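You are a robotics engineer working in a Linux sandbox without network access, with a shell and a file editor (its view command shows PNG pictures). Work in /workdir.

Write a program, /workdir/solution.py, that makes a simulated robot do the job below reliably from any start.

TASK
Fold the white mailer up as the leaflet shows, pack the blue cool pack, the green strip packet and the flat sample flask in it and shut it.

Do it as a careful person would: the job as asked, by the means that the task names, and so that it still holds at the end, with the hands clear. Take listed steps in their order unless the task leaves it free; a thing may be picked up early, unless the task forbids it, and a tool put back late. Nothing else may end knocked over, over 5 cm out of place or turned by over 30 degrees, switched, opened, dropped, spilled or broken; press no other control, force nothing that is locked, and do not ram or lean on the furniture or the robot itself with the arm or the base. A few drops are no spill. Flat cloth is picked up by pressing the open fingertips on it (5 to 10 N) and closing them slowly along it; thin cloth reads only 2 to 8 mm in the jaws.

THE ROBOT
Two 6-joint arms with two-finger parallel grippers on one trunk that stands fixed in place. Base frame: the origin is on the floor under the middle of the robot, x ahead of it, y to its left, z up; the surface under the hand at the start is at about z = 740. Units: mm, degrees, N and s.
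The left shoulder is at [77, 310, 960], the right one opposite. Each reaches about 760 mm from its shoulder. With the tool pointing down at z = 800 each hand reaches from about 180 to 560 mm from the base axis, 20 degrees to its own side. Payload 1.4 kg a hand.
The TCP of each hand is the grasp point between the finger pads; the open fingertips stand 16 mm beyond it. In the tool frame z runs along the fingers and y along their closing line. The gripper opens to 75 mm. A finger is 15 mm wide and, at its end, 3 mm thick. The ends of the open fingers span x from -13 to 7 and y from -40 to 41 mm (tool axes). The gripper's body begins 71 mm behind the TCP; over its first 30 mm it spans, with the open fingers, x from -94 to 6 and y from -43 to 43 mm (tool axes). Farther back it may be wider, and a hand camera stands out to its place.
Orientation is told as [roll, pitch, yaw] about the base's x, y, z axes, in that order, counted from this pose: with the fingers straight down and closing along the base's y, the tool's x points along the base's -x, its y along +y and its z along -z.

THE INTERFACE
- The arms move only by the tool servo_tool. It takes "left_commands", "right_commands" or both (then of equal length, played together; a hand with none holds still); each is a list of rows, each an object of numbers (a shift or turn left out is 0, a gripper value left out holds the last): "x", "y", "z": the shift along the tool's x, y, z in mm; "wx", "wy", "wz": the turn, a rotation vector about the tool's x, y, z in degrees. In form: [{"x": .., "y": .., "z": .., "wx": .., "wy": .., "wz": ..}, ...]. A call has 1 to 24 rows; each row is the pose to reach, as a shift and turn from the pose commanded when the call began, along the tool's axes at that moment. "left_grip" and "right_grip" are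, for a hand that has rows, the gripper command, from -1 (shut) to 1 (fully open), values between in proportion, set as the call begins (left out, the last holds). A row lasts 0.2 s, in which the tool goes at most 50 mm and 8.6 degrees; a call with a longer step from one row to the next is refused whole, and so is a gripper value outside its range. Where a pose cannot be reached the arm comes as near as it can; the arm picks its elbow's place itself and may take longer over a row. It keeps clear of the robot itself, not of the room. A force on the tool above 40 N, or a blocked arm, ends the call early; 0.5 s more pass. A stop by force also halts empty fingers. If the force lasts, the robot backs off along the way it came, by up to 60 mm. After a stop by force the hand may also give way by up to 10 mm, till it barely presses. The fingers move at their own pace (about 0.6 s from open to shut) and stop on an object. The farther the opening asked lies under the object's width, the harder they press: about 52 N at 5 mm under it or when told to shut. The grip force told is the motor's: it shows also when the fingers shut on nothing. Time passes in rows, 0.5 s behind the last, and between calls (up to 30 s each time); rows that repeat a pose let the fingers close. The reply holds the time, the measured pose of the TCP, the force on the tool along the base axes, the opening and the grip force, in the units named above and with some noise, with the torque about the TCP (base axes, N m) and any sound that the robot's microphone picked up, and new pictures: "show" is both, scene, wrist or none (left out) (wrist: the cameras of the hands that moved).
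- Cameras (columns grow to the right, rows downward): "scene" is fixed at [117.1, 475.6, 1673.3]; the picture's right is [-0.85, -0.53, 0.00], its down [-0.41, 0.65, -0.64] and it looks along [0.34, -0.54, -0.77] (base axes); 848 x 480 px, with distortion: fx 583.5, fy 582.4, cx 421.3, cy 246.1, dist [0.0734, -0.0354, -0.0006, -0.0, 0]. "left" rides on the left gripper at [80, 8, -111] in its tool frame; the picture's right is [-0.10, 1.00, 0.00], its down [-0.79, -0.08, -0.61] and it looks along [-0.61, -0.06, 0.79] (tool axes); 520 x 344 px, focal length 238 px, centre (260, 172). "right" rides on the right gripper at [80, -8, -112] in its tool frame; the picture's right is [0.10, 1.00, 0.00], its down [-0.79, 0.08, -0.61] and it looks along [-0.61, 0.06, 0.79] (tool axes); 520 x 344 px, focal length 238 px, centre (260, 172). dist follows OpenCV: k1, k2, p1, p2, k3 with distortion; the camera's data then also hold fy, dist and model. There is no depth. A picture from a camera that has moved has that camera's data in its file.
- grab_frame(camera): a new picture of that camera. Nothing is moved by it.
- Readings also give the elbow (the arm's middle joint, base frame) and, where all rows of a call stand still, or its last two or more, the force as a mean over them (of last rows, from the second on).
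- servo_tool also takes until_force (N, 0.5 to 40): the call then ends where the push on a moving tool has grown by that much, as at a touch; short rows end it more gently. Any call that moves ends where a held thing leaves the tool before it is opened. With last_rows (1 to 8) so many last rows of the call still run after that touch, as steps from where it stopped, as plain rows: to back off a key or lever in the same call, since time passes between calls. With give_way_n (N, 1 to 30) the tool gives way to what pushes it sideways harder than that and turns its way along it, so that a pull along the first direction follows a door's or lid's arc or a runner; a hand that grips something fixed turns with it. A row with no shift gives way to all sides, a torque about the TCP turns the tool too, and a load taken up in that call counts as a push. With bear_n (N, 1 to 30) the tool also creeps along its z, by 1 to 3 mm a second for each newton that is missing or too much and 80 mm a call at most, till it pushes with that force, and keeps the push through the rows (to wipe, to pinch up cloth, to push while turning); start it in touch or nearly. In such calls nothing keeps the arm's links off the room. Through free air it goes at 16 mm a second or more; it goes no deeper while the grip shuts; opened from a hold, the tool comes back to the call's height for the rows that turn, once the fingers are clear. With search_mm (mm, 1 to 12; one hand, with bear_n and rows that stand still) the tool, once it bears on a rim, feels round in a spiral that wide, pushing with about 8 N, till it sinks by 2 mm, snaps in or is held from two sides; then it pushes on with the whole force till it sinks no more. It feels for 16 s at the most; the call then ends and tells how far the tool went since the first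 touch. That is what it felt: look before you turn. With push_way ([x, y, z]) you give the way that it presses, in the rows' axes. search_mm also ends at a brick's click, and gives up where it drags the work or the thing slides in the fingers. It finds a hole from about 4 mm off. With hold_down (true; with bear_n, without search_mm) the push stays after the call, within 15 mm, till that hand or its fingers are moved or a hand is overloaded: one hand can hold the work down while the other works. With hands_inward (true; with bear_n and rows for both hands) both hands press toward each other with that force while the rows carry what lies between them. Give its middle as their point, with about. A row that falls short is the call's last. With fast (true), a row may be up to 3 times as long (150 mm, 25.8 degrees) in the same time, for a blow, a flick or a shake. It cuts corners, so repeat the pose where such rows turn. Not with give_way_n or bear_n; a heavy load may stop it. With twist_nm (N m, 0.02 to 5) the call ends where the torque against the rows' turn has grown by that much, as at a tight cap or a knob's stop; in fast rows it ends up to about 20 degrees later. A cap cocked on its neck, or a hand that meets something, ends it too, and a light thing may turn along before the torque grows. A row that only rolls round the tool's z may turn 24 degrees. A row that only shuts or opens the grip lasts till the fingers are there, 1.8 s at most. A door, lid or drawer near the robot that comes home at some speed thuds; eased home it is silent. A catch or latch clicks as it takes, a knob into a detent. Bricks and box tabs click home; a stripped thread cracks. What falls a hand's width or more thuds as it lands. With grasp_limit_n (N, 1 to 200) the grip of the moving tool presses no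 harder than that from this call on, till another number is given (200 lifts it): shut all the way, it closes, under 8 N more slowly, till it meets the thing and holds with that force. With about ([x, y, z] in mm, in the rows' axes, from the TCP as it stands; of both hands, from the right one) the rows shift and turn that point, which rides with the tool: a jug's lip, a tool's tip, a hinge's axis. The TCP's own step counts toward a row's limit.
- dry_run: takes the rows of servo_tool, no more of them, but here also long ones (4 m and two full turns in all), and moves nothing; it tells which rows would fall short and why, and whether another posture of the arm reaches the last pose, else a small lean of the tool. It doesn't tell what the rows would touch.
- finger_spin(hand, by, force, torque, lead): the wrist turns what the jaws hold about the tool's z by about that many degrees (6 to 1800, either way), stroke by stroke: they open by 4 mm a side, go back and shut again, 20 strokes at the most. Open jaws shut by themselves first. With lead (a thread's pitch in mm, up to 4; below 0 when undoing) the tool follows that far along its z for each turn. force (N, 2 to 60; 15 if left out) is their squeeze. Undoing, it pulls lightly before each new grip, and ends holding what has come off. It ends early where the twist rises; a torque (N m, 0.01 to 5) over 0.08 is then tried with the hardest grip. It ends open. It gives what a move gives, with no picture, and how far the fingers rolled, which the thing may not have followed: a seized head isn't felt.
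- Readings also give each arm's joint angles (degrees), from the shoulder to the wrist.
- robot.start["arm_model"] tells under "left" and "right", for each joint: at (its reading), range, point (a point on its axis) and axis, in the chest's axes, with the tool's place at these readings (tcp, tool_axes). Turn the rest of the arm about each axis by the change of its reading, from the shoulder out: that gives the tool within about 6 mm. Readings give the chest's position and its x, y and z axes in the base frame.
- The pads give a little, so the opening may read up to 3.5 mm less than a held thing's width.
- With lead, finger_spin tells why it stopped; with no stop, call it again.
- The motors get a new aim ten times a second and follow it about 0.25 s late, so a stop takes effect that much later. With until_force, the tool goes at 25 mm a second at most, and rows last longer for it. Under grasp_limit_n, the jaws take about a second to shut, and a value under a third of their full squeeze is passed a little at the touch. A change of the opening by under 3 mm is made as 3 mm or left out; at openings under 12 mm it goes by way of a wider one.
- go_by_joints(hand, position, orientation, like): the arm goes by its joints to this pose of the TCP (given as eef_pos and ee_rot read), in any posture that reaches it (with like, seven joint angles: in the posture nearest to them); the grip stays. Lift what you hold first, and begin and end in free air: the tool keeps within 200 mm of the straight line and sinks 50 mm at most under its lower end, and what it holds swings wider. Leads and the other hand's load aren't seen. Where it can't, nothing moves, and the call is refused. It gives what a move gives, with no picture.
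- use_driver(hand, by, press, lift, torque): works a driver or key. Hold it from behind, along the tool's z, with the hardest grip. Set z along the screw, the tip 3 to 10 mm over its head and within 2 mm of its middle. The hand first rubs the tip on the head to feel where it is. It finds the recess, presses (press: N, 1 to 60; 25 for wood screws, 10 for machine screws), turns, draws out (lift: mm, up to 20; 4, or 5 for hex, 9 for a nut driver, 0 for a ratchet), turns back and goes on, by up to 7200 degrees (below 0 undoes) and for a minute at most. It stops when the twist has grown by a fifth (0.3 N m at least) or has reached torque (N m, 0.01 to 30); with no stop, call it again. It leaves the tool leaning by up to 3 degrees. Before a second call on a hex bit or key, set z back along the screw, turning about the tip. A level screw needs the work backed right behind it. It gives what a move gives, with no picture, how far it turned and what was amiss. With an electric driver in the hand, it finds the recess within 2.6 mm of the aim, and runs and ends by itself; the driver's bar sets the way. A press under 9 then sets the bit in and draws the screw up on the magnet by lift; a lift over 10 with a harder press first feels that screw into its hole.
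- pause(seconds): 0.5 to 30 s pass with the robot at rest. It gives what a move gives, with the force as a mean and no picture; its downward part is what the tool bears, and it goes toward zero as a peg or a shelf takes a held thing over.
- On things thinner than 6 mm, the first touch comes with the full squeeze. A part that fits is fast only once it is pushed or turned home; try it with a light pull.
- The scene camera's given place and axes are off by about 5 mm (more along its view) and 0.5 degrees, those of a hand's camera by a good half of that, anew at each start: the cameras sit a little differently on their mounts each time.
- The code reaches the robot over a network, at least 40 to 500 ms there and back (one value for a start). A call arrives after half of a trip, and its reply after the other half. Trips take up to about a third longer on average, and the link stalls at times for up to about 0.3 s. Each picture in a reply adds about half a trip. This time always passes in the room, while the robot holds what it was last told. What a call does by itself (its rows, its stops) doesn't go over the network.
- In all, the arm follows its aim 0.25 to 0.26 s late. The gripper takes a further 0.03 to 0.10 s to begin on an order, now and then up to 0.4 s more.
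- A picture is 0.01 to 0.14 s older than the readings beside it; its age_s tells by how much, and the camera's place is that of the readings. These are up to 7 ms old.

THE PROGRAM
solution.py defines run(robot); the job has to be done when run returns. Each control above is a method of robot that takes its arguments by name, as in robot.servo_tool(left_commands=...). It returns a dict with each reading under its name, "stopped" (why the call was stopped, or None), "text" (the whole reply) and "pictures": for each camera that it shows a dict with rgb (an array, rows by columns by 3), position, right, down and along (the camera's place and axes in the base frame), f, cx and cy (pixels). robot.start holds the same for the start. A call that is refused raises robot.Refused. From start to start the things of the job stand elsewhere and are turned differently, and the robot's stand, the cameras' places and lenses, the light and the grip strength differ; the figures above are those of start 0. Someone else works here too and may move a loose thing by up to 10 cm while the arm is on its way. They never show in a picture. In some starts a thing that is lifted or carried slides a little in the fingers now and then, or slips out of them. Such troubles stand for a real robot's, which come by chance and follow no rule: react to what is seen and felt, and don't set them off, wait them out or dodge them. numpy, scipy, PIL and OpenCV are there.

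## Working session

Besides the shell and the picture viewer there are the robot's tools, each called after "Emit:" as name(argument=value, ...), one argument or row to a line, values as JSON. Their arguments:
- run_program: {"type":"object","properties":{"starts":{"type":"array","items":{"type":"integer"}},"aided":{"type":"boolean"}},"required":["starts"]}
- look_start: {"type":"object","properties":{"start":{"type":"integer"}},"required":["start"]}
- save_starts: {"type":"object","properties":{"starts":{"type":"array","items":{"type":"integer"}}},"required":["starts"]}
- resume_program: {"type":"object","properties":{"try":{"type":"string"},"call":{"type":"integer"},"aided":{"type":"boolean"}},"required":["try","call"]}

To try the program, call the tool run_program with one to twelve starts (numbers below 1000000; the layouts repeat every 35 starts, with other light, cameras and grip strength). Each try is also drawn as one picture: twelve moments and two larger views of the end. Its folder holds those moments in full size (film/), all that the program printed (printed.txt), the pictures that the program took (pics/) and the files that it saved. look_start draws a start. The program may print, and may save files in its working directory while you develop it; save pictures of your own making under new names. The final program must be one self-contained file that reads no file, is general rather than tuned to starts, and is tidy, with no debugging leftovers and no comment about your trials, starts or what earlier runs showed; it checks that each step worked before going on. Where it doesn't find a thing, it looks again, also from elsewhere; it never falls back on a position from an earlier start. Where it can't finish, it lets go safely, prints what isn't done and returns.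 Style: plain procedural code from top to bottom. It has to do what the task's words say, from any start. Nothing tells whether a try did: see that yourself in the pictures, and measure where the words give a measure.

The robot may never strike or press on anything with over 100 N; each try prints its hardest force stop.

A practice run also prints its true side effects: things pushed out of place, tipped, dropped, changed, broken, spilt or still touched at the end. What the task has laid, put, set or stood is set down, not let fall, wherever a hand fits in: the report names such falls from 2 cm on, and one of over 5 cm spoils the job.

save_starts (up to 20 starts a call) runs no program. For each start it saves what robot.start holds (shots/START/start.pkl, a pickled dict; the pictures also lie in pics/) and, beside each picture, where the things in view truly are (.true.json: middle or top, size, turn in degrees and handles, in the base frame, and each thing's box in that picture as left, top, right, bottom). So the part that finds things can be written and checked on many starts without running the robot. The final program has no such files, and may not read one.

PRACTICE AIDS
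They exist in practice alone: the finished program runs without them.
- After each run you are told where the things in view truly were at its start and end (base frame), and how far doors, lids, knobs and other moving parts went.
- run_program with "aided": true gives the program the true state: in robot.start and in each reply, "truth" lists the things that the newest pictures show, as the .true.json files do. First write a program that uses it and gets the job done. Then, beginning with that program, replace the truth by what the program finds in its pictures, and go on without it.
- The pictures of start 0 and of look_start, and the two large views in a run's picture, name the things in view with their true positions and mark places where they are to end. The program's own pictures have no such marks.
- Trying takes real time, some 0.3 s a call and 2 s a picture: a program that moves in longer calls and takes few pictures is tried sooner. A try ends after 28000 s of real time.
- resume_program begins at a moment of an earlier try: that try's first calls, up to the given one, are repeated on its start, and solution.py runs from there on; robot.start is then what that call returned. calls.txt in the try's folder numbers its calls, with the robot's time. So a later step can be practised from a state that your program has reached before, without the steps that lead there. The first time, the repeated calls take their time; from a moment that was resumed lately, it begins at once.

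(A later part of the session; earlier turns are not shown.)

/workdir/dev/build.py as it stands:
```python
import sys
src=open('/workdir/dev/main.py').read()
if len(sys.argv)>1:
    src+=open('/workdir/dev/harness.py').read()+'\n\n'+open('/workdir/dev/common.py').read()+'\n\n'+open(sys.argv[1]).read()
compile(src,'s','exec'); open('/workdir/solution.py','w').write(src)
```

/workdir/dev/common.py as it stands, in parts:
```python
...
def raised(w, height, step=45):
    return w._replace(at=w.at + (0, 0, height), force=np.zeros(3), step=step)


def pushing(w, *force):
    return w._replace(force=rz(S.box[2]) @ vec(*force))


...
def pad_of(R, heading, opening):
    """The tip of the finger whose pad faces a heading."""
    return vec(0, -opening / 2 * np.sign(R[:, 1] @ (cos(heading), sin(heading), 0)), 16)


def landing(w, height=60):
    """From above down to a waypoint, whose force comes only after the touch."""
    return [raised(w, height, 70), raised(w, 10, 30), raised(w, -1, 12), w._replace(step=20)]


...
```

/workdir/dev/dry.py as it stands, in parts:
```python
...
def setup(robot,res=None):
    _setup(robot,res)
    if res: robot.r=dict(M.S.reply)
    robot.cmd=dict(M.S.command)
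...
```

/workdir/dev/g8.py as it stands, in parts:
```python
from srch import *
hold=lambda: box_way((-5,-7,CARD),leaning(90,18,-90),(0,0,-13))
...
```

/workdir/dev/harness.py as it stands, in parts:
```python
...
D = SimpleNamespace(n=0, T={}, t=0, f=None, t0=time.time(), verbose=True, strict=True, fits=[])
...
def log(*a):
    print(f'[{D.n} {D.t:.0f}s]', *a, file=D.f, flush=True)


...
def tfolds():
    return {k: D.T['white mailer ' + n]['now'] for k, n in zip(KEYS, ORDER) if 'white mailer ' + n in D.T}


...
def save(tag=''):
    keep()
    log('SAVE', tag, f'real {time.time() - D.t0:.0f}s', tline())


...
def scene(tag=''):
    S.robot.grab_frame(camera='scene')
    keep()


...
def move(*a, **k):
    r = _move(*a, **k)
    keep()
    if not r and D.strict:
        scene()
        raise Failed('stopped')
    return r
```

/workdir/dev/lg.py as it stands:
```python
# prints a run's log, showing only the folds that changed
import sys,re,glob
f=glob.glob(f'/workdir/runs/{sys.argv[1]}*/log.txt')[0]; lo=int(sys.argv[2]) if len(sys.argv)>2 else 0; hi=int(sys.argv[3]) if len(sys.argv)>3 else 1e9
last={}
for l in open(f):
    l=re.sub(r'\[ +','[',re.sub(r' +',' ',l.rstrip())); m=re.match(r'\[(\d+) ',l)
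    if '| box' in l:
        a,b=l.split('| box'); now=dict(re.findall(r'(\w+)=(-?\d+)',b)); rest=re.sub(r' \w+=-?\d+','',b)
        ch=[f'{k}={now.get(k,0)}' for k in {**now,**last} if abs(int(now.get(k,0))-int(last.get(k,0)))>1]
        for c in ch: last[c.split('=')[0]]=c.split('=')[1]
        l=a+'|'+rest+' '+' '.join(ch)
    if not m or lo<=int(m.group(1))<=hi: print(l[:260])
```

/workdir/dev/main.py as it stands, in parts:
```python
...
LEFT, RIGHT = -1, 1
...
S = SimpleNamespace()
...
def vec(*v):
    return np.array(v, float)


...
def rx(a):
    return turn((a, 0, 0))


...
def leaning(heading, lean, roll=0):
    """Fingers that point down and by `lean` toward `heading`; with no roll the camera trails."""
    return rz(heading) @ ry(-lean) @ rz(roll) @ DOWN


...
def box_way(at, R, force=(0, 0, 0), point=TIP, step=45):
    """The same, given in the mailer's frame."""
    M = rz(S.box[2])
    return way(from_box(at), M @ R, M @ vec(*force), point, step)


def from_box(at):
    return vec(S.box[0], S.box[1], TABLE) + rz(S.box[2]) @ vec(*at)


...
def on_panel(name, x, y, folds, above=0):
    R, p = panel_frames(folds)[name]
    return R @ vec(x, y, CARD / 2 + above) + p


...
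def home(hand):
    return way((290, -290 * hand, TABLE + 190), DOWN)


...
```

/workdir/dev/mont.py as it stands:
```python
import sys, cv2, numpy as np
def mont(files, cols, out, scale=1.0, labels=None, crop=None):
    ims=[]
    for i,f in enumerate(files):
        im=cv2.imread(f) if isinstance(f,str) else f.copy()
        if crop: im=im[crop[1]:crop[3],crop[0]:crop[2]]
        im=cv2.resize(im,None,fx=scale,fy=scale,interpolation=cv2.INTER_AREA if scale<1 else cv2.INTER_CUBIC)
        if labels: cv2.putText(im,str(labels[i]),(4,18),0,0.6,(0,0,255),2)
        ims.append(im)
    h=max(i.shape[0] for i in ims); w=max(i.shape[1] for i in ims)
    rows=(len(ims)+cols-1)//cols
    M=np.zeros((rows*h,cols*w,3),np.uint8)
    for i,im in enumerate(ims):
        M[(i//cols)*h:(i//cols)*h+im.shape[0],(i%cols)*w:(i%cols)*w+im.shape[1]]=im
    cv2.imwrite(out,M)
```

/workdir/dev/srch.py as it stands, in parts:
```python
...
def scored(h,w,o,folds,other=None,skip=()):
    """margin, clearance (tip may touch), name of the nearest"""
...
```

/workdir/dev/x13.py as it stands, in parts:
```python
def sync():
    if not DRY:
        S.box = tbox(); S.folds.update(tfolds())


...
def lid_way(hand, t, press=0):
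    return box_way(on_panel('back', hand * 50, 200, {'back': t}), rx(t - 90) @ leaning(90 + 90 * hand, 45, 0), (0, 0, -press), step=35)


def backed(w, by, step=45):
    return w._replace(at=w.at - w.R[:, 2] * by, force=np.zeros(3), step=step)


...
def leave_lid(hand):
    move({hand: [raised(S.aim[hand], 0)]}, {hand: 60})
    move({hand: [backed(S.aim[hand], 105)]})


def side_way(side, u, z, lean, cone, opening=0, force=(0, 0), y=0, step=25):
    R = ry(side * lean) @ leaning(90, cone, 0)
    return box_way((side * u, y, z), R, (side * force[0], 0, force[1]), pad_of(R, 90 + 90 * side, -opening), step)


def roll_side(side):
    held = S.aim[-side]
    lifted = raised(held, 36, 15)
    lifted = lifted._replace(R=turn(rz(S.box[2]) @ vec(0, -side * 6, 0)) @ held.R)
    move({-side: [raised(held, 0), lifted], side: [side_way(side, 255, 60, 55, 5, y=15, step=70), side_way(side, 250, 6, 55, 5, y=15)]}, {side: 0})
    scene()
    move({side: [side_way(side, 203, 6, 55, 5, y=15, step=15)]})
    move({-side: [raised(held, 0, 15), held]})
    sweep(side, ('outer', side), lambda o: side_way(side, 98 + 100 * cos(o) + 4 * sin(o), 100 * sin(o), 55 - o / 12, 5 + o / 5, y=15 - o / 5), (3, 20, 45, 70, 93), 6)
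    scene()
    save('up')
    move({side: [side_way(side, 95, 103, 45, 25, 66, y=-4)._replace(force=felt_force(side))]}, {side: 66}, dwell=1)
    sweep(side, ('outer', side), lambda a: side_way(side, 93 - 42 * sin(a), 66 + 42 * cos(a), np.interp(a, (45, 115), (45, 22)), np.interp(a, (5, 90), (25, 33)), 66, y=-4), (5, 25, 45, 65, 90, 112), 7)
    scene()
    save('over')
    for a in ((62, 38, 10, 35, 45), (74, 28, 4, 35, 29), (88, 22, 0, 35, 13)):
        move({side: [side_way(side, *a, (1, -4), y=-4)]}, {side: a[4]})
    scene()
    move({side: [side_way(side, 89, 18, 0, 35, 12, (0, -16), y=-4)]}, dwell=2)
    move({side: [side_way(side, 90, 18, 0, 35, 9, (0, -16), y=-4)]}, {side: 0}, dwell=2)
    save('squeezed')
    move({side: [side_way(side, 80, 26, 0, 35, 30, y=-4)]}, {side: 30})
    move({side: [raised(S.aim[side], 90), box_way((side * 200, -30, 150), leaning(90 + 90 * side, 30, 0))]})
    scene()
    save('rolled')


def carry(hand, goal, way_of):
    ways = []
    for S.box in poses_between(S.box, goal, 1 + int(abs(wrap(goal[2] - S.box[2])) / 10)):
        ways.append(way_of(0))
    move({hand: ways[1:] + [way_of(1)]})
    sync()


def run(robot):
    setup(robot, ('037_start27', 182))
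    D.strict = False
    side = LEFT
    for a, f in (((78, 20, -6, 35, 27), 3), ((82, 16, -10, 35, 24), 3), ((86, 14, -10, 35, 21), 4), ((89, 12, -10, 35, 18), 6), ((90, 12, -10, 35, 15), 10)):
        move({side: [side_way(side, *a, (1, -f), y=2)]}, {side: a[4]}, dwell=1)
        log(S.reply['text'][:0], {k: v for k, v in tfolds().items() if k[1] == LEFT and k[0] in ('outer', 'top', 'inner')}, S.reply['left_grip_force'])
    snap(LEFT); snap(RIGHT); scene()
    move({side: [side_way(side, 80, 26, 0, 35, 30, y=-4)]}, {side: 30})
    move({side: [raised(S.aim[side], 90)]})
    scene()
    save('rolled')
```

View /workdir/dev/z.png

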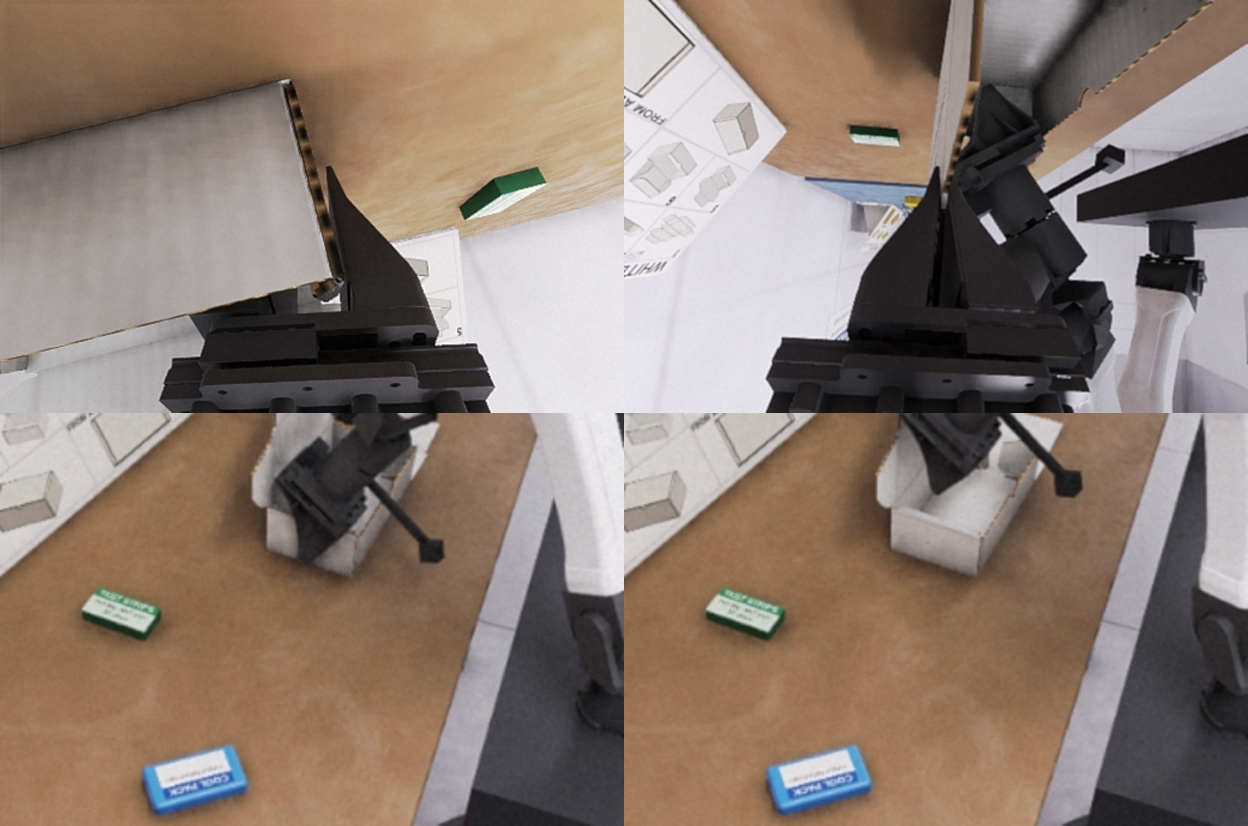

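```bash
cd /workdir/dev; python - <<'E'
s=open('x13.py').read()
s=s[:s.index('def run')]+'''def run(robot):
    setup(robot, ('038_start27', 193))
    D.strict = False
    side = LEFT
    sync()
    w = box_way((side * 95, -3, 66), leaning(90 + 90 * side, 5, 0))
    move({side: landing(w, 40)[:3]}, {side: 45})
    for f in (6, 12, 18, 24):
        move({side: [pushing(w, 0, 0, -f)]}, dwell=1)
        log({k: v for k, v in tfolds().items() if k[1] == LEFT and k[0] in ('outer', 'top', 'inner')})
    log(S.reply['text'])
    move({side: [raised(w, 0), raised(w, 40), box_way((side * 200, -30, 150), leaning(90 + 90 * side, 30, 0))]})
    log({k: v for k, v in tfolds().items() if k[1] == LEFT and k[0] in ('outer', 'top', 'inner')})
    save('pressed')
    for t in (75, 65, 90, 100, 90):
        move({RIGHT: [lid_way(RIGHT, t, 10)]})
'''
open('x13.py','w').write(s)
E
python build.py x13.py && python dry.py
```

```text
call 201 {'right': (0, 1, array([ 12.,  81.,  20.,  87.,  45., -62.]))} gap (999,)
sim time 13.700000000000001 calls 204
```

```bash
cd /workdir/dev; sed -i 's/for t in (75, 65, 90, 100, 90):/for t in (80, 76, 90, 100, 90):/' x13.py; python build.py x13.py && python dry.py
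```

```text
sim time 13.500000000000002 calls 204
```

Emit:
resume_program(
  try="038_start27",
  call=193,
  aided=true,
)

```text
start 27: the program ran to its end; ended at 274 s after 11 calls; force stops 0; side effects: kit box lid is still touched; kit box flap is still touched; picture: runs/039_start27/film.png
truly, at the start (base frame, mm): white mailer middle [361.0, 37.0, 741.0], turned -91.0 degrees; blue cool pack middle [421.0, 439.0, 748.0], turned 39.0 degrees; white mailer inside top [365.0, 37.0, 743.0], turned -91.0 degrees; green strip packet middle [592.0, 240.0, 748.0], turned -155.0 degrees; flat sample flask middle [461.0, -242.0, 750.0], turned 96.0 degrees; white mailer left inner wall middle [364.0, 236.0, 741.0], turned to 0.0 degrees (shut 90.0, open 0.0); white mailer right outer wall middle [359.0, -93.0, 741.0], turned to -0.0 degrees (shut 90.0, open 0.0); white mailer right front ear middle [275.0, -80.0, 741.0], turned to -0.0 degrees (shut 90.0, open 0.0); white mailer right wall top middle [359.0, -128.0, 741.0], turned to 0.0 degrees (shut 90.0, open 0.0); white mailer left wall top middle [363.0, 202.0, 741.0], turned to 0.0 degrees (shut 90.0, open 0.0); white mailer right inner wall middle [358.0, -162.0, 741.0], turned to 0.0 degrees (shut 90.0, open 0.0); white mailer left outer wall middle [363.0, 167.0, 741.0], turned to -0.0 degrees (shut 90.0, open 0.0); white mailer right back ear middle [443.0, -83.0, 741.0], turned to 0.0 degrees (shut 90.0, open 0.0); white mailer front wall middle [276.0, 38.0, 741.0], turned to 0.0 degrees (shut 90.0, open 0.0); white mailer left front ear middle [278.0, 157.0, 741.0], turned to -0.0 degrees (shut 90.0, open 0.0); white mailer left back ear middle [447.0, 155.0, 741.0],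 turned to 0.0 degrees (shut 90.0, open 0.0)
truly, at the end (base frame, mm): white mailer middle [392.0, 3.0, 776.0], turned -99.0 degrees; blue cool pack middle [421.0, 439.0, 748.0], turned 39.0 degrees; white mailer inside top [396.0, 2.0, 776.0], turned -99.0 degrees; green strip packet middle [585.0, 261.0, 748.0], turned 176.0 degrees; flat sample flask middle [433.0, -290.0, 750.0], turned 134.0 degrees; white mailer right lid wing middle [454.0, -123.0, 858.0], turned to 0.6 degrees (shut 90.0, open 0.0); white mailer tuck flap middle [470.0, -19.0, 944.0], turned to 0.7 degrees (shut 90.0, open 0.0); white mailer lid middle [471.0, -15.0, 864.0], turned to 29.1 degrees (shut 90.0, open 0.0); white mailer right back ear middle [421.0, -95.0, 789.0], turned to 98.3 degrees (shut 90.0, open 0.0); white mailer left wall top middle [429.0, 90.0, 841.0], turned to 78.4 degrees (shut 90.0, open 0.0); white mailer left front ear middle [388.0, 97.0, 823.0], turned to 89.5 degrees (shut 90.0, open 0.0); white mailer right front ear middle [358.0, -91.0, 812.0], turned to 88.9 degrees (shut 90.0, open 0.0); white mailer left outer wall middle [418.0, 97.0, 811.0], turned to 89.6 degrees (shut 90.0, open 0.0); white mailer left lid wing middle [491.0, 94.0, 870.0], turned to -6.2 degrees (shut 90.0, open 0.0); white mailer left inner wall middle [418.0, 89.0, 812.0], turned to 100.8 degrees (shut 90.0, open 0.0); white mailer back wall middle [456.0, -8.0, 784.0], turned to 82.4 degrees (shut 90.0, open 0.0)
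truly, parts that move: white mailer left inner wall turns from 90 (shut) to 0 (open) degrees: 0 at the start, 0 to 109.4 on the way, 100.8 at the end; white mailer right outer wall turns from 90 (shut) to 0 (open) degrees: -0 at the start, -0 to -0 on the way, -0 at the end; white mailer right front ear turns from 90 (shut) to 0 (open) degrees: -0 at the start, -0 to 88.9 on the way, 88.9 at the end; white mailer right wall top turns from 90 (shut) to 0 (open) degrees: 0 at the start, 0 to 0 on the way, 0 at the end; white mailer left wall top turns from 90 (shut) to 0 (open) degrees: 0 at the start, 0 to 97.9 on the way, 78.4 at the end; white mailer right inner wall turns from 90 (shut) to 0 (open) degrees: 0 at the start, 0 to 0 on the way, 0 at the end; white mailer left outer wall turns from 90 (shut) to 0 (open) degrees: -0 at the start, -0 to 90.5 on the way, 89.6 at the end; white mailer right back ear turns from 90 (shut) to 0 (open) degrees: 0 at the start, 0 to 98.3 on the way, 98.3 at the end
```

```bash
cd /workdir; python dev/lg.py 039; cd runs/039_start27; python - <<'E'
import sys,glob; sys.path.insert(0,'/workdir/dev')
from mont import mont
fs=sorted(glob.glob('film/*.png')); print(fs)
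import cv2; print(cv2.imread(fs[-1]).shape)
mont(fs[-4:],2,'/workdir/dev/z.png',.8)
E
```

```text
[194 264s] L aim[-95 -3 65] tip[-121 40 124] f[5 -1 -17] w44 | 407 -16 -97 tilt6 F=86 B=87 Lid=9 Tk=2 lfe=90 lbe=90 lO=90 lT=76 lI=103 lW=-17 rfe=89 rbe=98
[195 265s] L aim[-95 -3 66] tip[-117 49 119] f[4 -2 -20] w45 | 405 -17 -99 tilt12 Lid=15 lW=-20
[195 265s] {('outer', -1): 89.7, ('top', -1): 76.5, ('inner', -1): 102.6}
[196 266s] L aim[-95 -3 66] tip[-99 37 78] f[1 -4 -13] w44 | 369 -37 -100 tilt65 Lid=68 lT=78 lI=101 lW=-18
[196 266s] {('outer', -1): 89.6, ('top', -1): 78.3, ('inner', -1): 100.9}
[197 267s] L aim[-95 -3 66] tip[-99 35 75] f[1 -4 -19] w44 | 368 -37 -100 tilt65 
[197 267s] {('outer', -1): 89.7, ('top', -1): 78.1, ('inner', -1): 101.1}
[198 268s] L aim[-95 -3 66] tip[-98 36 68] f[1 -5 -22] w44 | 368 -36 -101 tilt66 lW=-20
[198 268s] {('outer', -1): 89.8, ('top', -1): 78.3, ('inner', -1): 100.9}
[198 268s] t: 268.0
left_eef_pos: [454.6, 73.0, 829.8]
left_ee_rot: [10.0, -11.7, -93.7]
left_ft_force: [3.6, 7.5, 24.5]
left_ft_torque: [-1.68, 0.5, 0.26]
left_width: 43.8
left_grip_force: 0.0
left_joint angles: [32.8, 38.1, 0.0, 88.3, 39.2, 84.9, -59.2]
left_elbow: [214.2, 201.1, 1168.1]
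right_eef_pos: [445.6, -117.6, 871.5]
right_ee_rot: [7.4, -36.1, 75.6]
right_ft_force: [0.4, -5.0, -5.0]
right_ft_torque: [-0.11, 0.27, -0.25]
right_width: 2.2
right_grip_force: 53.0
right_joint angles: [16.7, 30.3, 0.0, 93.2, 43.0, 55.5, -57.1]
right_elbow: [207.0, -255.9, 1188.1]
left joints allow a turn about the tool's z of: [50.0, -190.0]
chest position: [-0.3, 0.1, 959.8]
chest axes: [[1.0, 0.0, 0.0002], [0.0, 1.0, 0.0], [-0.0002, 0.0, 1.0]]
[199 270s] L aim[-200 -30 150] tip[-200 -29 146] f[0 0 2] w44 | 360 6 -94 tilt31 B=82 Lid=36 lW=-6 Tk=0
[199 270s] {('outer', -1): 89.6, ('top', -1): 78.4, ('inner', -1): 100.8}
[199 270s] SAVE pressed real 75s box 360 6 -94 tilt31 F=86 B=82 Lid=36 lfe=90 lbe=90 lO=90 lT=78 lI=101 lW=-6 rfe=89 rbe=98
[200 271s] R aim[50 79 145] tip[55 93 156] f[-2 -1 -12] w2 | 413 3 -98 tilt28 Lid=28
[201 271s] R aim[50 89 143] tip[53 106 153] f[-1 -2 -12] w2 | 419 5 -98 tilt31 
[202 272s] R aim[50 54 147] tip[55 58 151] f[-1 0 -11] w2 | 394 7 -98 tilt21 
[203 273s] R aim[50 29 145] tip[59 28 144] f[-2 1 -11] w2 | 380 5 -98 tilt14 
[204 274s] R aim[50 54 147] tip[59 56 150] f[-3 0 -12] w2 | 392 3 -99 tilt22 
['film/00_252s.png', 'film/01_252s.png', 'film/02_252s.png', 'film/03_262s.png', 'film/04_262s.png', 'film/05_262s.png', 'film/06_262s.png', 'film/07_262s.png', 'film/08_262s.png', 'film/09_274s.png', 'film/10_274s.png', 'film/11_274s.png']
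(400, 640, 3)
```

View /workdir/dev/z.png

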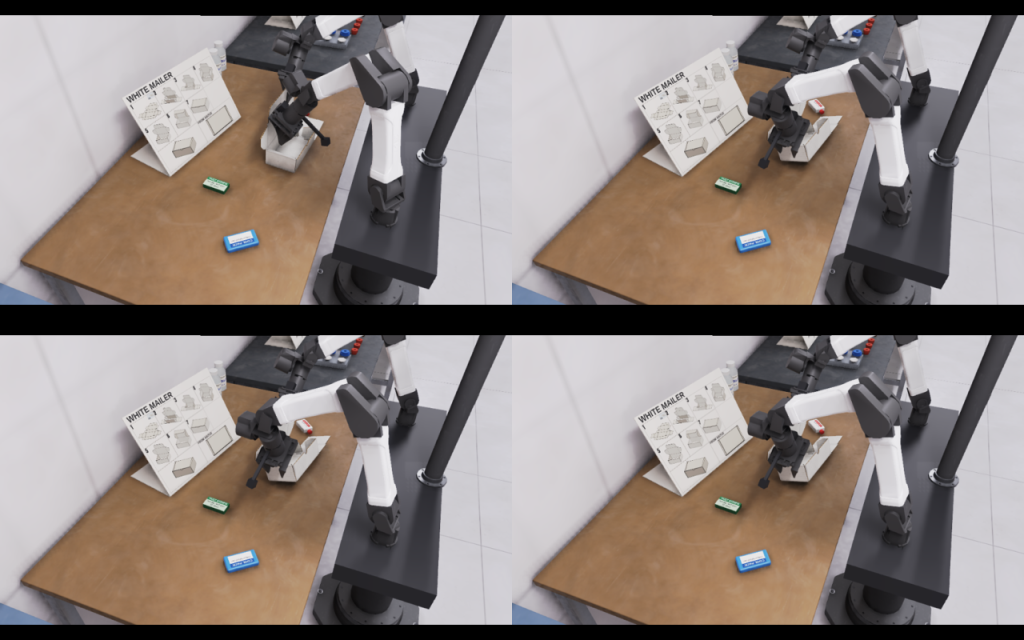

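```bash
cd /workdir/dev; python - <<'E'
s=open('x13.py').read()
s=s.replace("    w = box_way((side * 95, -3, 66), leaning(90 + 90 * side, 5, 0))\n","""    R = rx(8) @ leaning(90 + 90 * side, 5, 0)
    w = box_way((side * 95, -8, 66), R)
    move({side: [raised(S.aim[side], 0)._replace(at=from_box((side * 95, -70, 115))), box_way((side * 95, -70, 115), R)]})
""").replace("{side: 45})\n    for f in","{side: 30})\n    for f in").replace("    log(S.reply['text'])\n","")
open('x13.py','w').write(s)
E
python build.py x13.py && python dry.py
```

```text
sim time 14.8 calls 205
```

Emit:
resume_program(
  try="038_start27",
  call=193,
  aided=true,
)

```text
start 27: the program ran to its end; ended at 275 s after 12 calls; force stops 0; side effects: kit box lid is still touched; kit box flap is still touched; picture: runs/040_start27/film.png
truly, at the start (base frame, mm): white mailer middle [361.0, 37.0, 741.0], turned -91.0 degrees; blue cool pack middle [421.0, 439.0, 748.0], turned 39.0 degrees; white mailer inside top [365.0, 37.0, 743.0], turned -91.0 degrees; green strip packet middle [592.0, 240.0, 748.0], turned -155.0 degrees; flat sample flask middle [461.0, -242.0, 750.0], turned 96.0 degrees; white mailer left inner wall middle [364.0, 236.0, 741.0], turned to 0.0 degrees (shut 90.0, open 0.0); white mailer right outer wall middle [359.0, -93.0, 741.0], turned to -0.0 degrees (shut 90.0, open 0.0); white mailer right front ear middle [275.0, -80.0, 741.0], turned to -0.0 degrees (shut 90.0, open 0.0); white mailer right wall top middle [359.0, -128.0, 741.0], turned to 0.0 degrees (shut 90.0, open 0.0); white mailer left wall top middle [363.0, 202.0, 741.0], turned to 0.0 degrees (shut 90.0, open 0.0); white mailer right inner wall middle [358.0,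 -162.0, 741.0], turned to 0.0 degrees (shut 90.0, open 0.0); white mailer left outer wall middle [363.0, 167.0, 741.0], turned to -0.0 degrees (shut 90.0, open 0.0); white mailer right back ear middle [443.0, -83.0, 741.0], turned to 0.0 degrees (shut 90.0, open 0.0); white mailer front wall middle [276.0, 38.0, 741.0], turned to 0.0 degrees (shut 90.0, open 0.0); white mailer left front ear middle [278.0, 157.0, 741.0], turned to -0.0 degrees (shut 90.0, open 0.0); white mailer left back ear middle [447.0, 155.0, 741.0], turned to 0.0 degrees (shut 90.0, open 0.0)
truly, at the end (base frame, mm): white mailer middle [413.0, -8.0, 746.0], turned -99.0 degrees; blue cool pack middle [421.0, 439.0, 748.0], turned 39.0 degrees; white mailer inside top [417.0, -9.0, 747.0], turned -99.0 degrees; green strip packet middle [585.0, 261.0, 748.0], turned 176.0 degrees; flat sample flask middle [433.0, -282.0, 750.0], turned 129.0 degrees; white mailer right lid wing middle [450.0, -125.0, 860.0], turned to 0.6 degrees (shut 90.0, open 0.0); white mailer tuck flap middle [469.0, -17.0, 940.0], turned to -0.5 degrees (shut 90.0, open 0.0); white mailer lid middle [468.0, -16.0, 859.0], turned to -0.1 degrees (shut 90.0, open 0.0); white mailer right back ear middle [429.0, -103.0, 774.0], turned to 98.2 degrees (shut 90.0, open 0.0); white mailer left lid wing middle [485.0, 92.0, 859.0], turned to 0.2 degrees (shut 90.0, open 0.0); white mailer back wall middle [466.0, -16.0, 776.0], turned to 91.2 degrees (shut 90.0, open 0.0); white mailer left wall top middle [430.0, 86.0, 808.0], turned to 93.7 degrees (shut 90.0, open 0.0); white mailer right front ear middle [368.0, -97.0, 778.0], turned to 88.8 degrees (shut 90.0, open 0.0); white mailer left front ear middle [398.0, 91.0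, 778.0], turned to 89.5 degrees (shut 90.0, open 0.0); white mailer left outer wall middle [429.0, 89.0, 777.0], turned to 89.6 degrees (shut 90.0, open 0.0); white mailer left inner wall middle [428.0, 82.0, 777.0], turned to 85.7 degrees (shut 90.0, open 0.0)
truly, parts that move: white mailer left inner wall turns from 90 (shut) to 0 (open) degrees: 0 at the start, 0 to 103.8 on the way, 85.7 at the end; white mailer right outer wall turns from 90 (shut) to 0 (open) degrees: -0 at the start, -0 to -0 on the way, -0 at the end; white mailer right front ear turns from 90 (shut) to 0 (open) degrees: -0 at the start, -0 to 88.9 on the way, 88.8 at the end; white mailer right wall top turns from 90 (shut) to 0 (open) degrees: 0 at the start, 0 to 0 on the way, 0 at the end; white mailer left wall top turns from 90 (shut) to 0 (open) degrees: 0 at the start, 0 to 94.9 on the way, 93.7 at the end; white mailer right inner wall turns from 90 (shut) to 0 (open) degrees: 0 at the start, 0 to 0 on the way, 0 at the end; white mailer left outer wall turns from 90 (shut) to 0 (open) degrees: -0 at the start, -0 to 89.7 on the way, 89.6 at the end; white mailer right back ear turns from 90 (shut) to 0 (open) degrees: 0 at the start, 0 to 98.3 on the way, 98.2 at the end
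```

```bash
cd /workdir; python dev/lg.py 040
```

```text
[194 264s] L aim[-95 -70 115] tip[-94 -71 114] f[0 0 0] w29 | 407 -2 -95 F=86 B=87 Lid=3 lfe=90 lbe=90 lO=90 lT=76 lI=103 rfe=89 rbe=98
[195 265s] L aim[-95 -8 65] tip[-94 -8 68] f[0 0 -1] w29 | 407 -2 -95 heard: click, click lT=80 lI=99
[196 266s] L aim[-95 -8 66] tip[-93 -9 66] f[0 0 -6] w29 | 407 -2 -95 F=88
[196 266s] {('outer', -1): 89.6, ('top', -1): 80.5, ('inner', -1): 98.7}
[197 267s] L aim[-95 -8 66] tip[-93 -10 64] f[0 0 -11] w29 | 407 -2 -95 lT=90 lI=90
[197 267s] {('outer', -1): 89.6, ('top', -1): 90.0, ('inner', -1): 90.4}
[198 268s] L aim[-95 -8 66] tip[-92 -11 62] f[-1 0 -17] w29 | 407 -2 -95 lT=95 lI=85
[198 268s] {('outer', -1): 89.6, ('top', -1): 94.9, ('inner', -1): 85.4}
[199 269s] L aim[-95 -8 66] tip[-83 -8 51] f[-2 -2 -18] w29 | 406 -1 -95 tilt1 STOP stopped in row 2 (left hand): the arm was blocked; the commanded pose is now the 
[199 269s] {('outer', -1): 89.6, ('top', -1): 94.9, ('inner', -1): 85.5}
[200 271s] L aim[-200 -30 150] tip[-203 -38 147] f[0 1 0] w29 | 407 3 -95 tilt1 Lid=0
[200 271s] {('outer', -1): 89.6, ('top', -1): 94.9, ('inner', -1): 85.5}
[200 271s] SAVE pressed real 39s box 407 3 -95 tilt1 F=88 B=88 lfe=90 lbe=90 lO=90 lT=95 lI=86 rfe=89 rbe=98
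[201 272s] R aim[50 79 145] tip[54 92 154] f[-1 -1 -12] w2 | 434 -5 -98 tilt6 
[202 272s] R aim[50 89 143] tip[54 107 152] f[-1 -2 -12] w2 | 440 -5 -98 tilt9 
[203 273s] R aim[50 54 147] tip[56 60 151] f[-2 0 -11] w2 | 420 -4 -99 tilt2 
[204 274s] R aim[50 29 145] tip[58 28 146] f[-2 1 -12] w2 | 402 -3 -99 tilt1 B=91 Lid=7
[205 275s] R aim[50 54 147] tip[59 54 149] f[-3 1 -12] w2 | 413 -8 -99 tilt2 Lid=0
```

```bash
cd /workdir/dev
python - <<'E'
s=open('x13.py').read()
a=s.index("    for a in ((62, 38"); b=s.index('def carry')
s=s[:a]+'''    D.strict = False
    for a in ((62, 38, 10, 35, 45), (74, 26, 0, 35, 30), (83, 18, -5, 35, 22), (89, 16, -5, 35, 15)):
        move({side: [side_way(side, *a, (1, -4))]}, {side: a[4]}, dwell=1)
    save('squeezed')
    move({side: [side_way(side, 82, 22, 0, 35, 28)]}, {side: 30})
    R = rx(8) @ leaning(90 + 90 * side, 5, 0)
    w = box_way((side * 96, -8, 66), R)
    move({side: [side_way(side, 82, 95, 0, 35, 28, step=45), side_way(side, 82, 105, 0, 35, 28, y=-65, step=45), box_way((side * 96, -65, 105), R), *landing(w, 30)[:3]]})
    move({side: [pushing(w, 0, 0, -12)]}, dwell=2)
    move({side: [raised(w, 0), raised(w, 30), box_way((side * 150, -50, 130), leaning(90 + 90 * side, 30, 0))]})
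    D.strict = True
    scene()
    save('rolled')


'''+s[b:]
s=s[:s.index('def run')]+'''def run(robot):
    setup(robot, ('040_start27', 200))
    sync()
    carry(RIGHT, vec(400, 0, -88), lambda k: lid_way(RIGHT, 90))
    w = lid_way(LEFT, 90)
    move({LEFT: [backed(w, 105)._replace(at=from_box((-170, 0, 215))), backed(w, 105), w]}, {LEFT: 60})
    move({}, {LEFT: 0})
    leave_lid(RIGHT)
    carry(LEFT, vec(400, 0, -88), lambda k: lid_way(LEFT, 90, 10 * k))
    move({RIGHT: [box_way((240, 0, 190), leaning(180, 45, 0)), side_way(RIGHT, 270, 120, 55, 5, y=0, step=70)]}, {RIGHT: 0})
    roll_side(RIGHT)
'''
open('x14.py','w').write(s)
E
python build.py x14.py && python dry.py
cat > g9.py <<'E'
from srch import *
BOX={'front':88,'back':88,**{(n,s):90 for n in ('front ear','back ear','outer','top','inner') for s in (-1,1)}}
print('flap roll')
for box in ((400,0,-90),(440,0,-70),(450,0,-50)):
    S.box=vec(*box); print(box)
    for phi in (15,30,45):
        out=[]
        for f in (0,40,80,100,115):
            F={**BOX,'lid':-8,'flap':f}
            w=box_way(on_panel('flap',-45,243,F),rx(f-10)@leaning(0,phi,0))
            out.append('%.0f/%.0f%s'%scored(LEFT,w,3,F,skip=('flap',)))
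        print(phi,' '.join(out))
print('fork')
W={('wing',-1):97,('wing',1):97}
for box in ((440,0,-90),(450,0,-70),(450,0,-50),(430,20,-30)):
    S.box=vec(*box); print(box)
    for roll in (-90,90):
        out=[]
        for a,f,lean in ((5,57,-10),(8,85,5),(15,112,20),(40,112,40),(58,112,58),(68,108,62)):
            F={**BOX,**W,'lid':a,'flap':f}; R=leaning(90,lean,roll)
            w=box_way(on_panel('flap',10,221.5+40,F,-2),R,point=pad_of(R,90,42))if 0 else box_way(on_panel('flap',10,221.5+40,F,-2),R,point=vec(0,21*np.sign(R[:,1]@(0,-1,-.5)),16))
            out.append('%.0f/%.0f%s'%scored(RIGHT,w,42,F,skip=('flap','lid')))
        print(roll,' '.join(out))
E
sed -i 's/^from srch import \*/from srch import *\nexec(open("common.py").read())/' g9.py; python g9.py
```

```text
sim time 37.0 calls 232
flap roll
(400, 0, -90)
15 -15/0reach 57/32lid 31/31lid -4/0reach -32/0reach
30 -7/0reach 56/30lid 30/30lid -10/0reach -34/0reach
45 17/29lid 54/29lid 26/28lid -13/0reach -34/0reach
(440, 0, -70)
15 -12/0reach 50/32lid 38/31lid 6/31lid -27/0reach
30 12/31lid 69/30lid 35/30lid -1/0reach -27/0reach
45 37/29lid 58/29lid 28/28lid -7/0reach -28/0reach
(450, 0, -50)
15 6/33lid 39/32lid 22/31lid 9/31lid -40/0reach
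30 36/31lid 52/30lid 32/30lid 7/29lid -29/0reach
45 59/29lid 55/29lid 31/28lid -2/0reach -26/0reach
fork
(440, 0, -90)
-90 -22/0reach -4/0reach -7/0reach -9/0reach -6/0reach -4/0reach
90 -38/0reach -8/0reach 24/40table 47/40table 21/33front 16/17front
(450, 0, -70)
-90 -33/0reach 3/40table 16/40table 16/40table 18/33front 19/17front
90 -43/0reach -8/0reach 31/40table 47/40table 23/33front 20/17front
(450, 0, -50)
-90 -42/0reach -8/0reach 36/40table 37/40table 33/33front 30/17front
90 -40/0reach -8/0reach 30/40table 30/40table 29/33front 29/17front
(430, 20, -30)
-90 -45/0reach -9/0reach 28/40table 41/40table 34/33front 33/17front
90 -33/0reach 3/40table 12/40table 12/40table 14/33front 15/17front
```

Emit:
resume_program(
  try="040_start27",
  call=200,
  aided=true,
)

```text
start 27: the program ran to its end; ended at 306 s after 32 calls; force stops 0; side effects: kit box lid is still touched; kit box left dust is still touched; kit box flap is still touched; picture: runs/041_start27/film.png
truly, at the start (base frame, mm): white mailer middle [361.0, 37.0, 741.0], turned -91.0 degrees; blue cool pack middle [421.0, 439.0, 748.0], turned 39.0 degrees; white mailer inside top [365.0, 37.0, 743.0], turned -91.0 degrees; green strip packet middle [592.0, 240.0, 748.0], turned -155.0 degrees; flat sample flask middle [461.0, -242.0, 750.0], turned 96.0 degrees; white mailer left inner wall middle [364.0, 236.0, 741.0], turned to 0.0 degrees (shut 90.0, open 0.0); white mailer right outer wall middle [359.0, -93.0, 741.0], turned to -0.0 degrees (shut 90.0, open 0.0); white mailer right front ear middle [275.0, -80.0, 741.0], turned to -0.0 degrees (shut 90.0, open 0.0); white mailer right wall top middle [359.0, -128.0, 741.0], turned to 0.0 degrees (shut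 90.0, open 0.0); white mailer left wall top middle [363.0, 202.0, 741.0], turned to 0.0 degrees (shut 90.0, open 0.0); white mailer right inner wall middle [358.0, -162.0, 741.0], turned to 0.0 degrees (shut 90.0, open 0.0); white mailer left outer wall middle [363.0, 167.0, 741.0], turned to -0.0 degrees (shut 90.0, open 0.0); white mailer right back ear middle [443.0, -83.0, 741.0], turned to 0.0 degrees (shut 90.0, open 0.0); white mailer front wall middle [276.0, 38.0, 741.0], turned to 0.0 degrees (shut 90.0, open 0.0); white mailer left front ear middle [278.0, 157.0, 741.0], turned to -0.0 degrees (shut 90.0, open 0.0); white mailer left back ear middle [447.0, 155.0, 741.0], turned to 0.0 degrees (shut 90.0, open 0.0)
truly, at the end (base frame, mm): white mailer middle [381.0, -10.0, 753.0], turned -90.0 degrees; blue cool pack middle [421.0, 439.0, 748.0], turned 39.0 degrees; white mailer inside top [385.0, -11.0, 754.0], turned -90.0 degrees; green strip packet middle [585.0, 261.0, 748.0], turned 176.0 degrees; flat sample flask middle [432.0, -289.0, 750.0], turned 136.0 degrees; white mailer left lid wing middle [442.0, 87.0, 880.0], turned to 0.2 degrees (shut 90.0, open 0.0); white mailer left wall top middle [381.0, 77.0, 826.0], turned to 93.7 degrees (shut 90.0, open 0.0); white mailer left back ear middle [412.0, 81.0, 794.0], turned to 89.5 degrees (shut 90.0, open 0.0); white mailer lid middle [443.0, -23.0, 867.0], turned to -3.1 degrees (shut 90.0, open 0.0); white mailer left inner wall middle [381.0, 77.0, 795.0], turned to 85.6 degrees (shut 90.0, open 0.0); white mailer left outer wall middle [381.0, 84.0, 795.0], turned to 89.6 degrees (shut 90.0, open 0.0); white mailer right lid wing middle [443.0, -132.0, 855.0], turned to 0.6 degrees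 (shut 90.0, open 0.0); white mailer back wall middle [436.0, -14.0, 784.0], turned to 88.2 degrees (shut 90.0, open 0.0); white mailer left front ear middle [350.0, 80.0, 794.0], turned to 89.5 degrees (shut 90.0, open 0.0); white mailer tuck flap middle [450.0, -32.0, 946.0], turned to 1.0 degrees (shut 90.0, open 0.0); white mailer right front ear middle [351.0, -109.0, 773.0], turned to 88.8 degrees (shut 90.0, open 0.0)
truly, parts that move: white mailer left inner wall turns from 90 (shut) to 0 (open) degrees: 0 at the start, 0 to 103.8 on the way, 85.6 at the end; white mailer right outer wall turns from 90 (shut) to 0 (open) degrees: -0 at the start, -14.5 to 6.6 on the way, 6.5 at the end; white mailer right front ear turns from 90 (shut) to 0 (open) degrees: -0 at the start, -0 to 88.9 on the way, 88.8 at the end; white mailer right wall top turns from 90 (shut) to 0 (open) degrees: 0 at the start, -5.1 to 1.2 on the way, 1.2 at the end; white mailer left wall top turns from 90 (shut) to 0 (open) degrees: 0 at the start, 0 to 94.9 on the way, 93.7 at the end; white mailer right inner wall turns from 90 (shut) to 0 (open) degrees: 0 at the start, -4.3 to 1.3 on the way, 1.2 at the end; white mailer left outer wall turns from 90 (shut) to 0 (open) degrees: -0 at the start, -0 to 89.7 on the way, 89.6 at the end; white mailer right back ear turns from 90 (shut) to 0 (open) degrees: 0 at the start, 0 to 104.6 on the way, 98.5 at the end
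```

```bash
cd /workdir; python dev/lg.py 041
```

```text
[201 272s] R aim[50 54 147] tip[39 77 197] f[-2 0 -9] w2 | 444 32 -90 tilt11 F=88 B=88 lfe=90 lbe=90 lO=90 lT=95 lI=86 rfe=89 rbe=98
[202 274s] L aim[-50 54 147] tip[-60 54 149] f[2 1 -1] w60 | 441 15 -91 tilt8 
[203 275s] L aim[-50 54 147] tip[-52 49 146] f[1 1 0] w3 | 447 6 -95 tilt7 lW=4
[204 276s] R aim[80 12 147] tip[71 34 198] f[-2 0 -9] w60 | 442 6 -92 tilt4 lW=0
[205 277s] R aim[154 14 222] tip[156 28 268] f[-4 1 -10] w60 | 442 5 -92 tilt4 
[206 278s] L aim[-50 54 147] tip[-65 35 114] f[1 1 -5] w2 | 379 -12 -90 tilt6 Lid=-2
[207 281s] R aim[270 0 120] tip[251 27 140] f[5 -6 -3] w0 | 379 -12 -90 tilt6 
[208 282s] L aim[-64 73 183] tip[-72 67 166] f[1 0 3] w2 R aim[250 15 6] tip[216 58 35] f[10 -8 -3] w0 | 396 -28 -89 tilt1 rO=-12 rT=-5 rI=-4
[210 284s] R aim[203 15 6] tip[172 59 40] f[10 -8 -4] w0 | 396 -23 -89 tilt2 rO=-14
[211 285s] L aim[-64 73 147] tip[-80 54 115] f[2 2 -6] w2 | 382 -9 -90 tilt7 rO=7 rT=0 rI=0
[212 286s] R aim[193 11 34] tip[172 36 52] f[13 -9 -1] w0 | 382 -9 -90 tilt7 
[213 287s] R aim[172 6 71] tip[154 29 97] f[11 -8 -2] w0 | 382 -9 -90 tilt7 
[214 288s] R aim[136 1 94] tip[123 21 121] f[8 -6 -3] w0 | 381 -10 -90 tilt7 
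[215 289s] R aim[97 -4 100] tip[87 13 125] f[6 -4 -4] w0 | 381 -10 -90 tilt7 
[216 289s] SAVE up real 113s box 381 -10 -90 tilt7 F=88 B=88 Lid=-3 lfe=90 lbe=90 lO=90 lT=94 lI=86 rfe=89 rbe=98 rO=7
[217 290s] R aim[118 -4 80] tip[110 -1 81] f[9 -6 -2] w66 | 381 -10 -90 tilt7 
[218 291s] R aim[99 -4 81] tip[87 11 100] f[8 -5 -2] w66 | 381 -10 -90 tilt7 
[219 292s] R aim[87 -4 72] tip[74 14 97] f[7 -5 -3] w66 | 381 -10 -90 tilt7 
[220 293s] R aim[81 -4 63] tip[75 6 75] f[6 -4 -2] w66 | 381 -10 -90 tilt7 
[221 294s] R aim[80 -4 49] tip[75 8 63] f[5 -4 -3] w66 | 381 -10 -90 tilt7 
[222 295s] R aim[84 -4 37] tip[85 3 46] f[4 -3 -4] w66 | 381 -10 -90 tilt7 
[223 295s] SAVE over real 134s box 381 -10 -90 tilt7 F=88 B=88 Lid=-3 lfe=90 lbe=90 lO=90 lT=94 lI=86 rfe=89 rbe=98 rO=7
[224 296s] R aim[84 0 34] tip[72 22 60] f[0 1 -11] w45 | 381 -10 -90 tilt7 
[225 297s] R aim[89 0 26] tip[75 25 53] f[0 0 -11] w30 | 381 -10 -90 tilt7 
[226 298s] R aim[94 0 19] tip[77 27 47] f[1 0 -11] w22 | 381 -10 -90 tilt7 
[227 299s] R aim[96 0 17] tip[78 29 45] f[1 0 -11] w15 | 381 -10 -90 tilt7 
[227 299s] SAVE squeezed real 151s box 381 -10 -90 tilt7 F=88 B=88 Lid=-3 lfe=90 lbe=90 lO=90 lT=94 lI=86 rfe=89 rbe=99 rO=6
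[228 300s] R aim[96 0 22] tip[69 41 66] f[0 1 -12] w30 | 381 -10 -90 tilt7 rbe=105
[229 304s] R aim[96 -8 65] tip[72 27 111] f[1 0 -14] w30 | 381 -10 -90 tilt6 rbe=98
[230 305s] R aim[96 -8 66] tip[81 4 75] f[2 -1 -14] w30 | 381 -10 -90 tilt6 
[231 306s] R aim[150 -50 130] tip[135 -22 158] f[1 -1 -7] w30 | 381 -10 -90 tilt6 
[232 306s] SAVE rolled real 181s box 381 -10 -90 tilt6 F=88 B=88 Lid=-3 lfe=90 lbe=90 lO=90 lT=94 lI=86 rfe=89 rbe=98 rO=6
```

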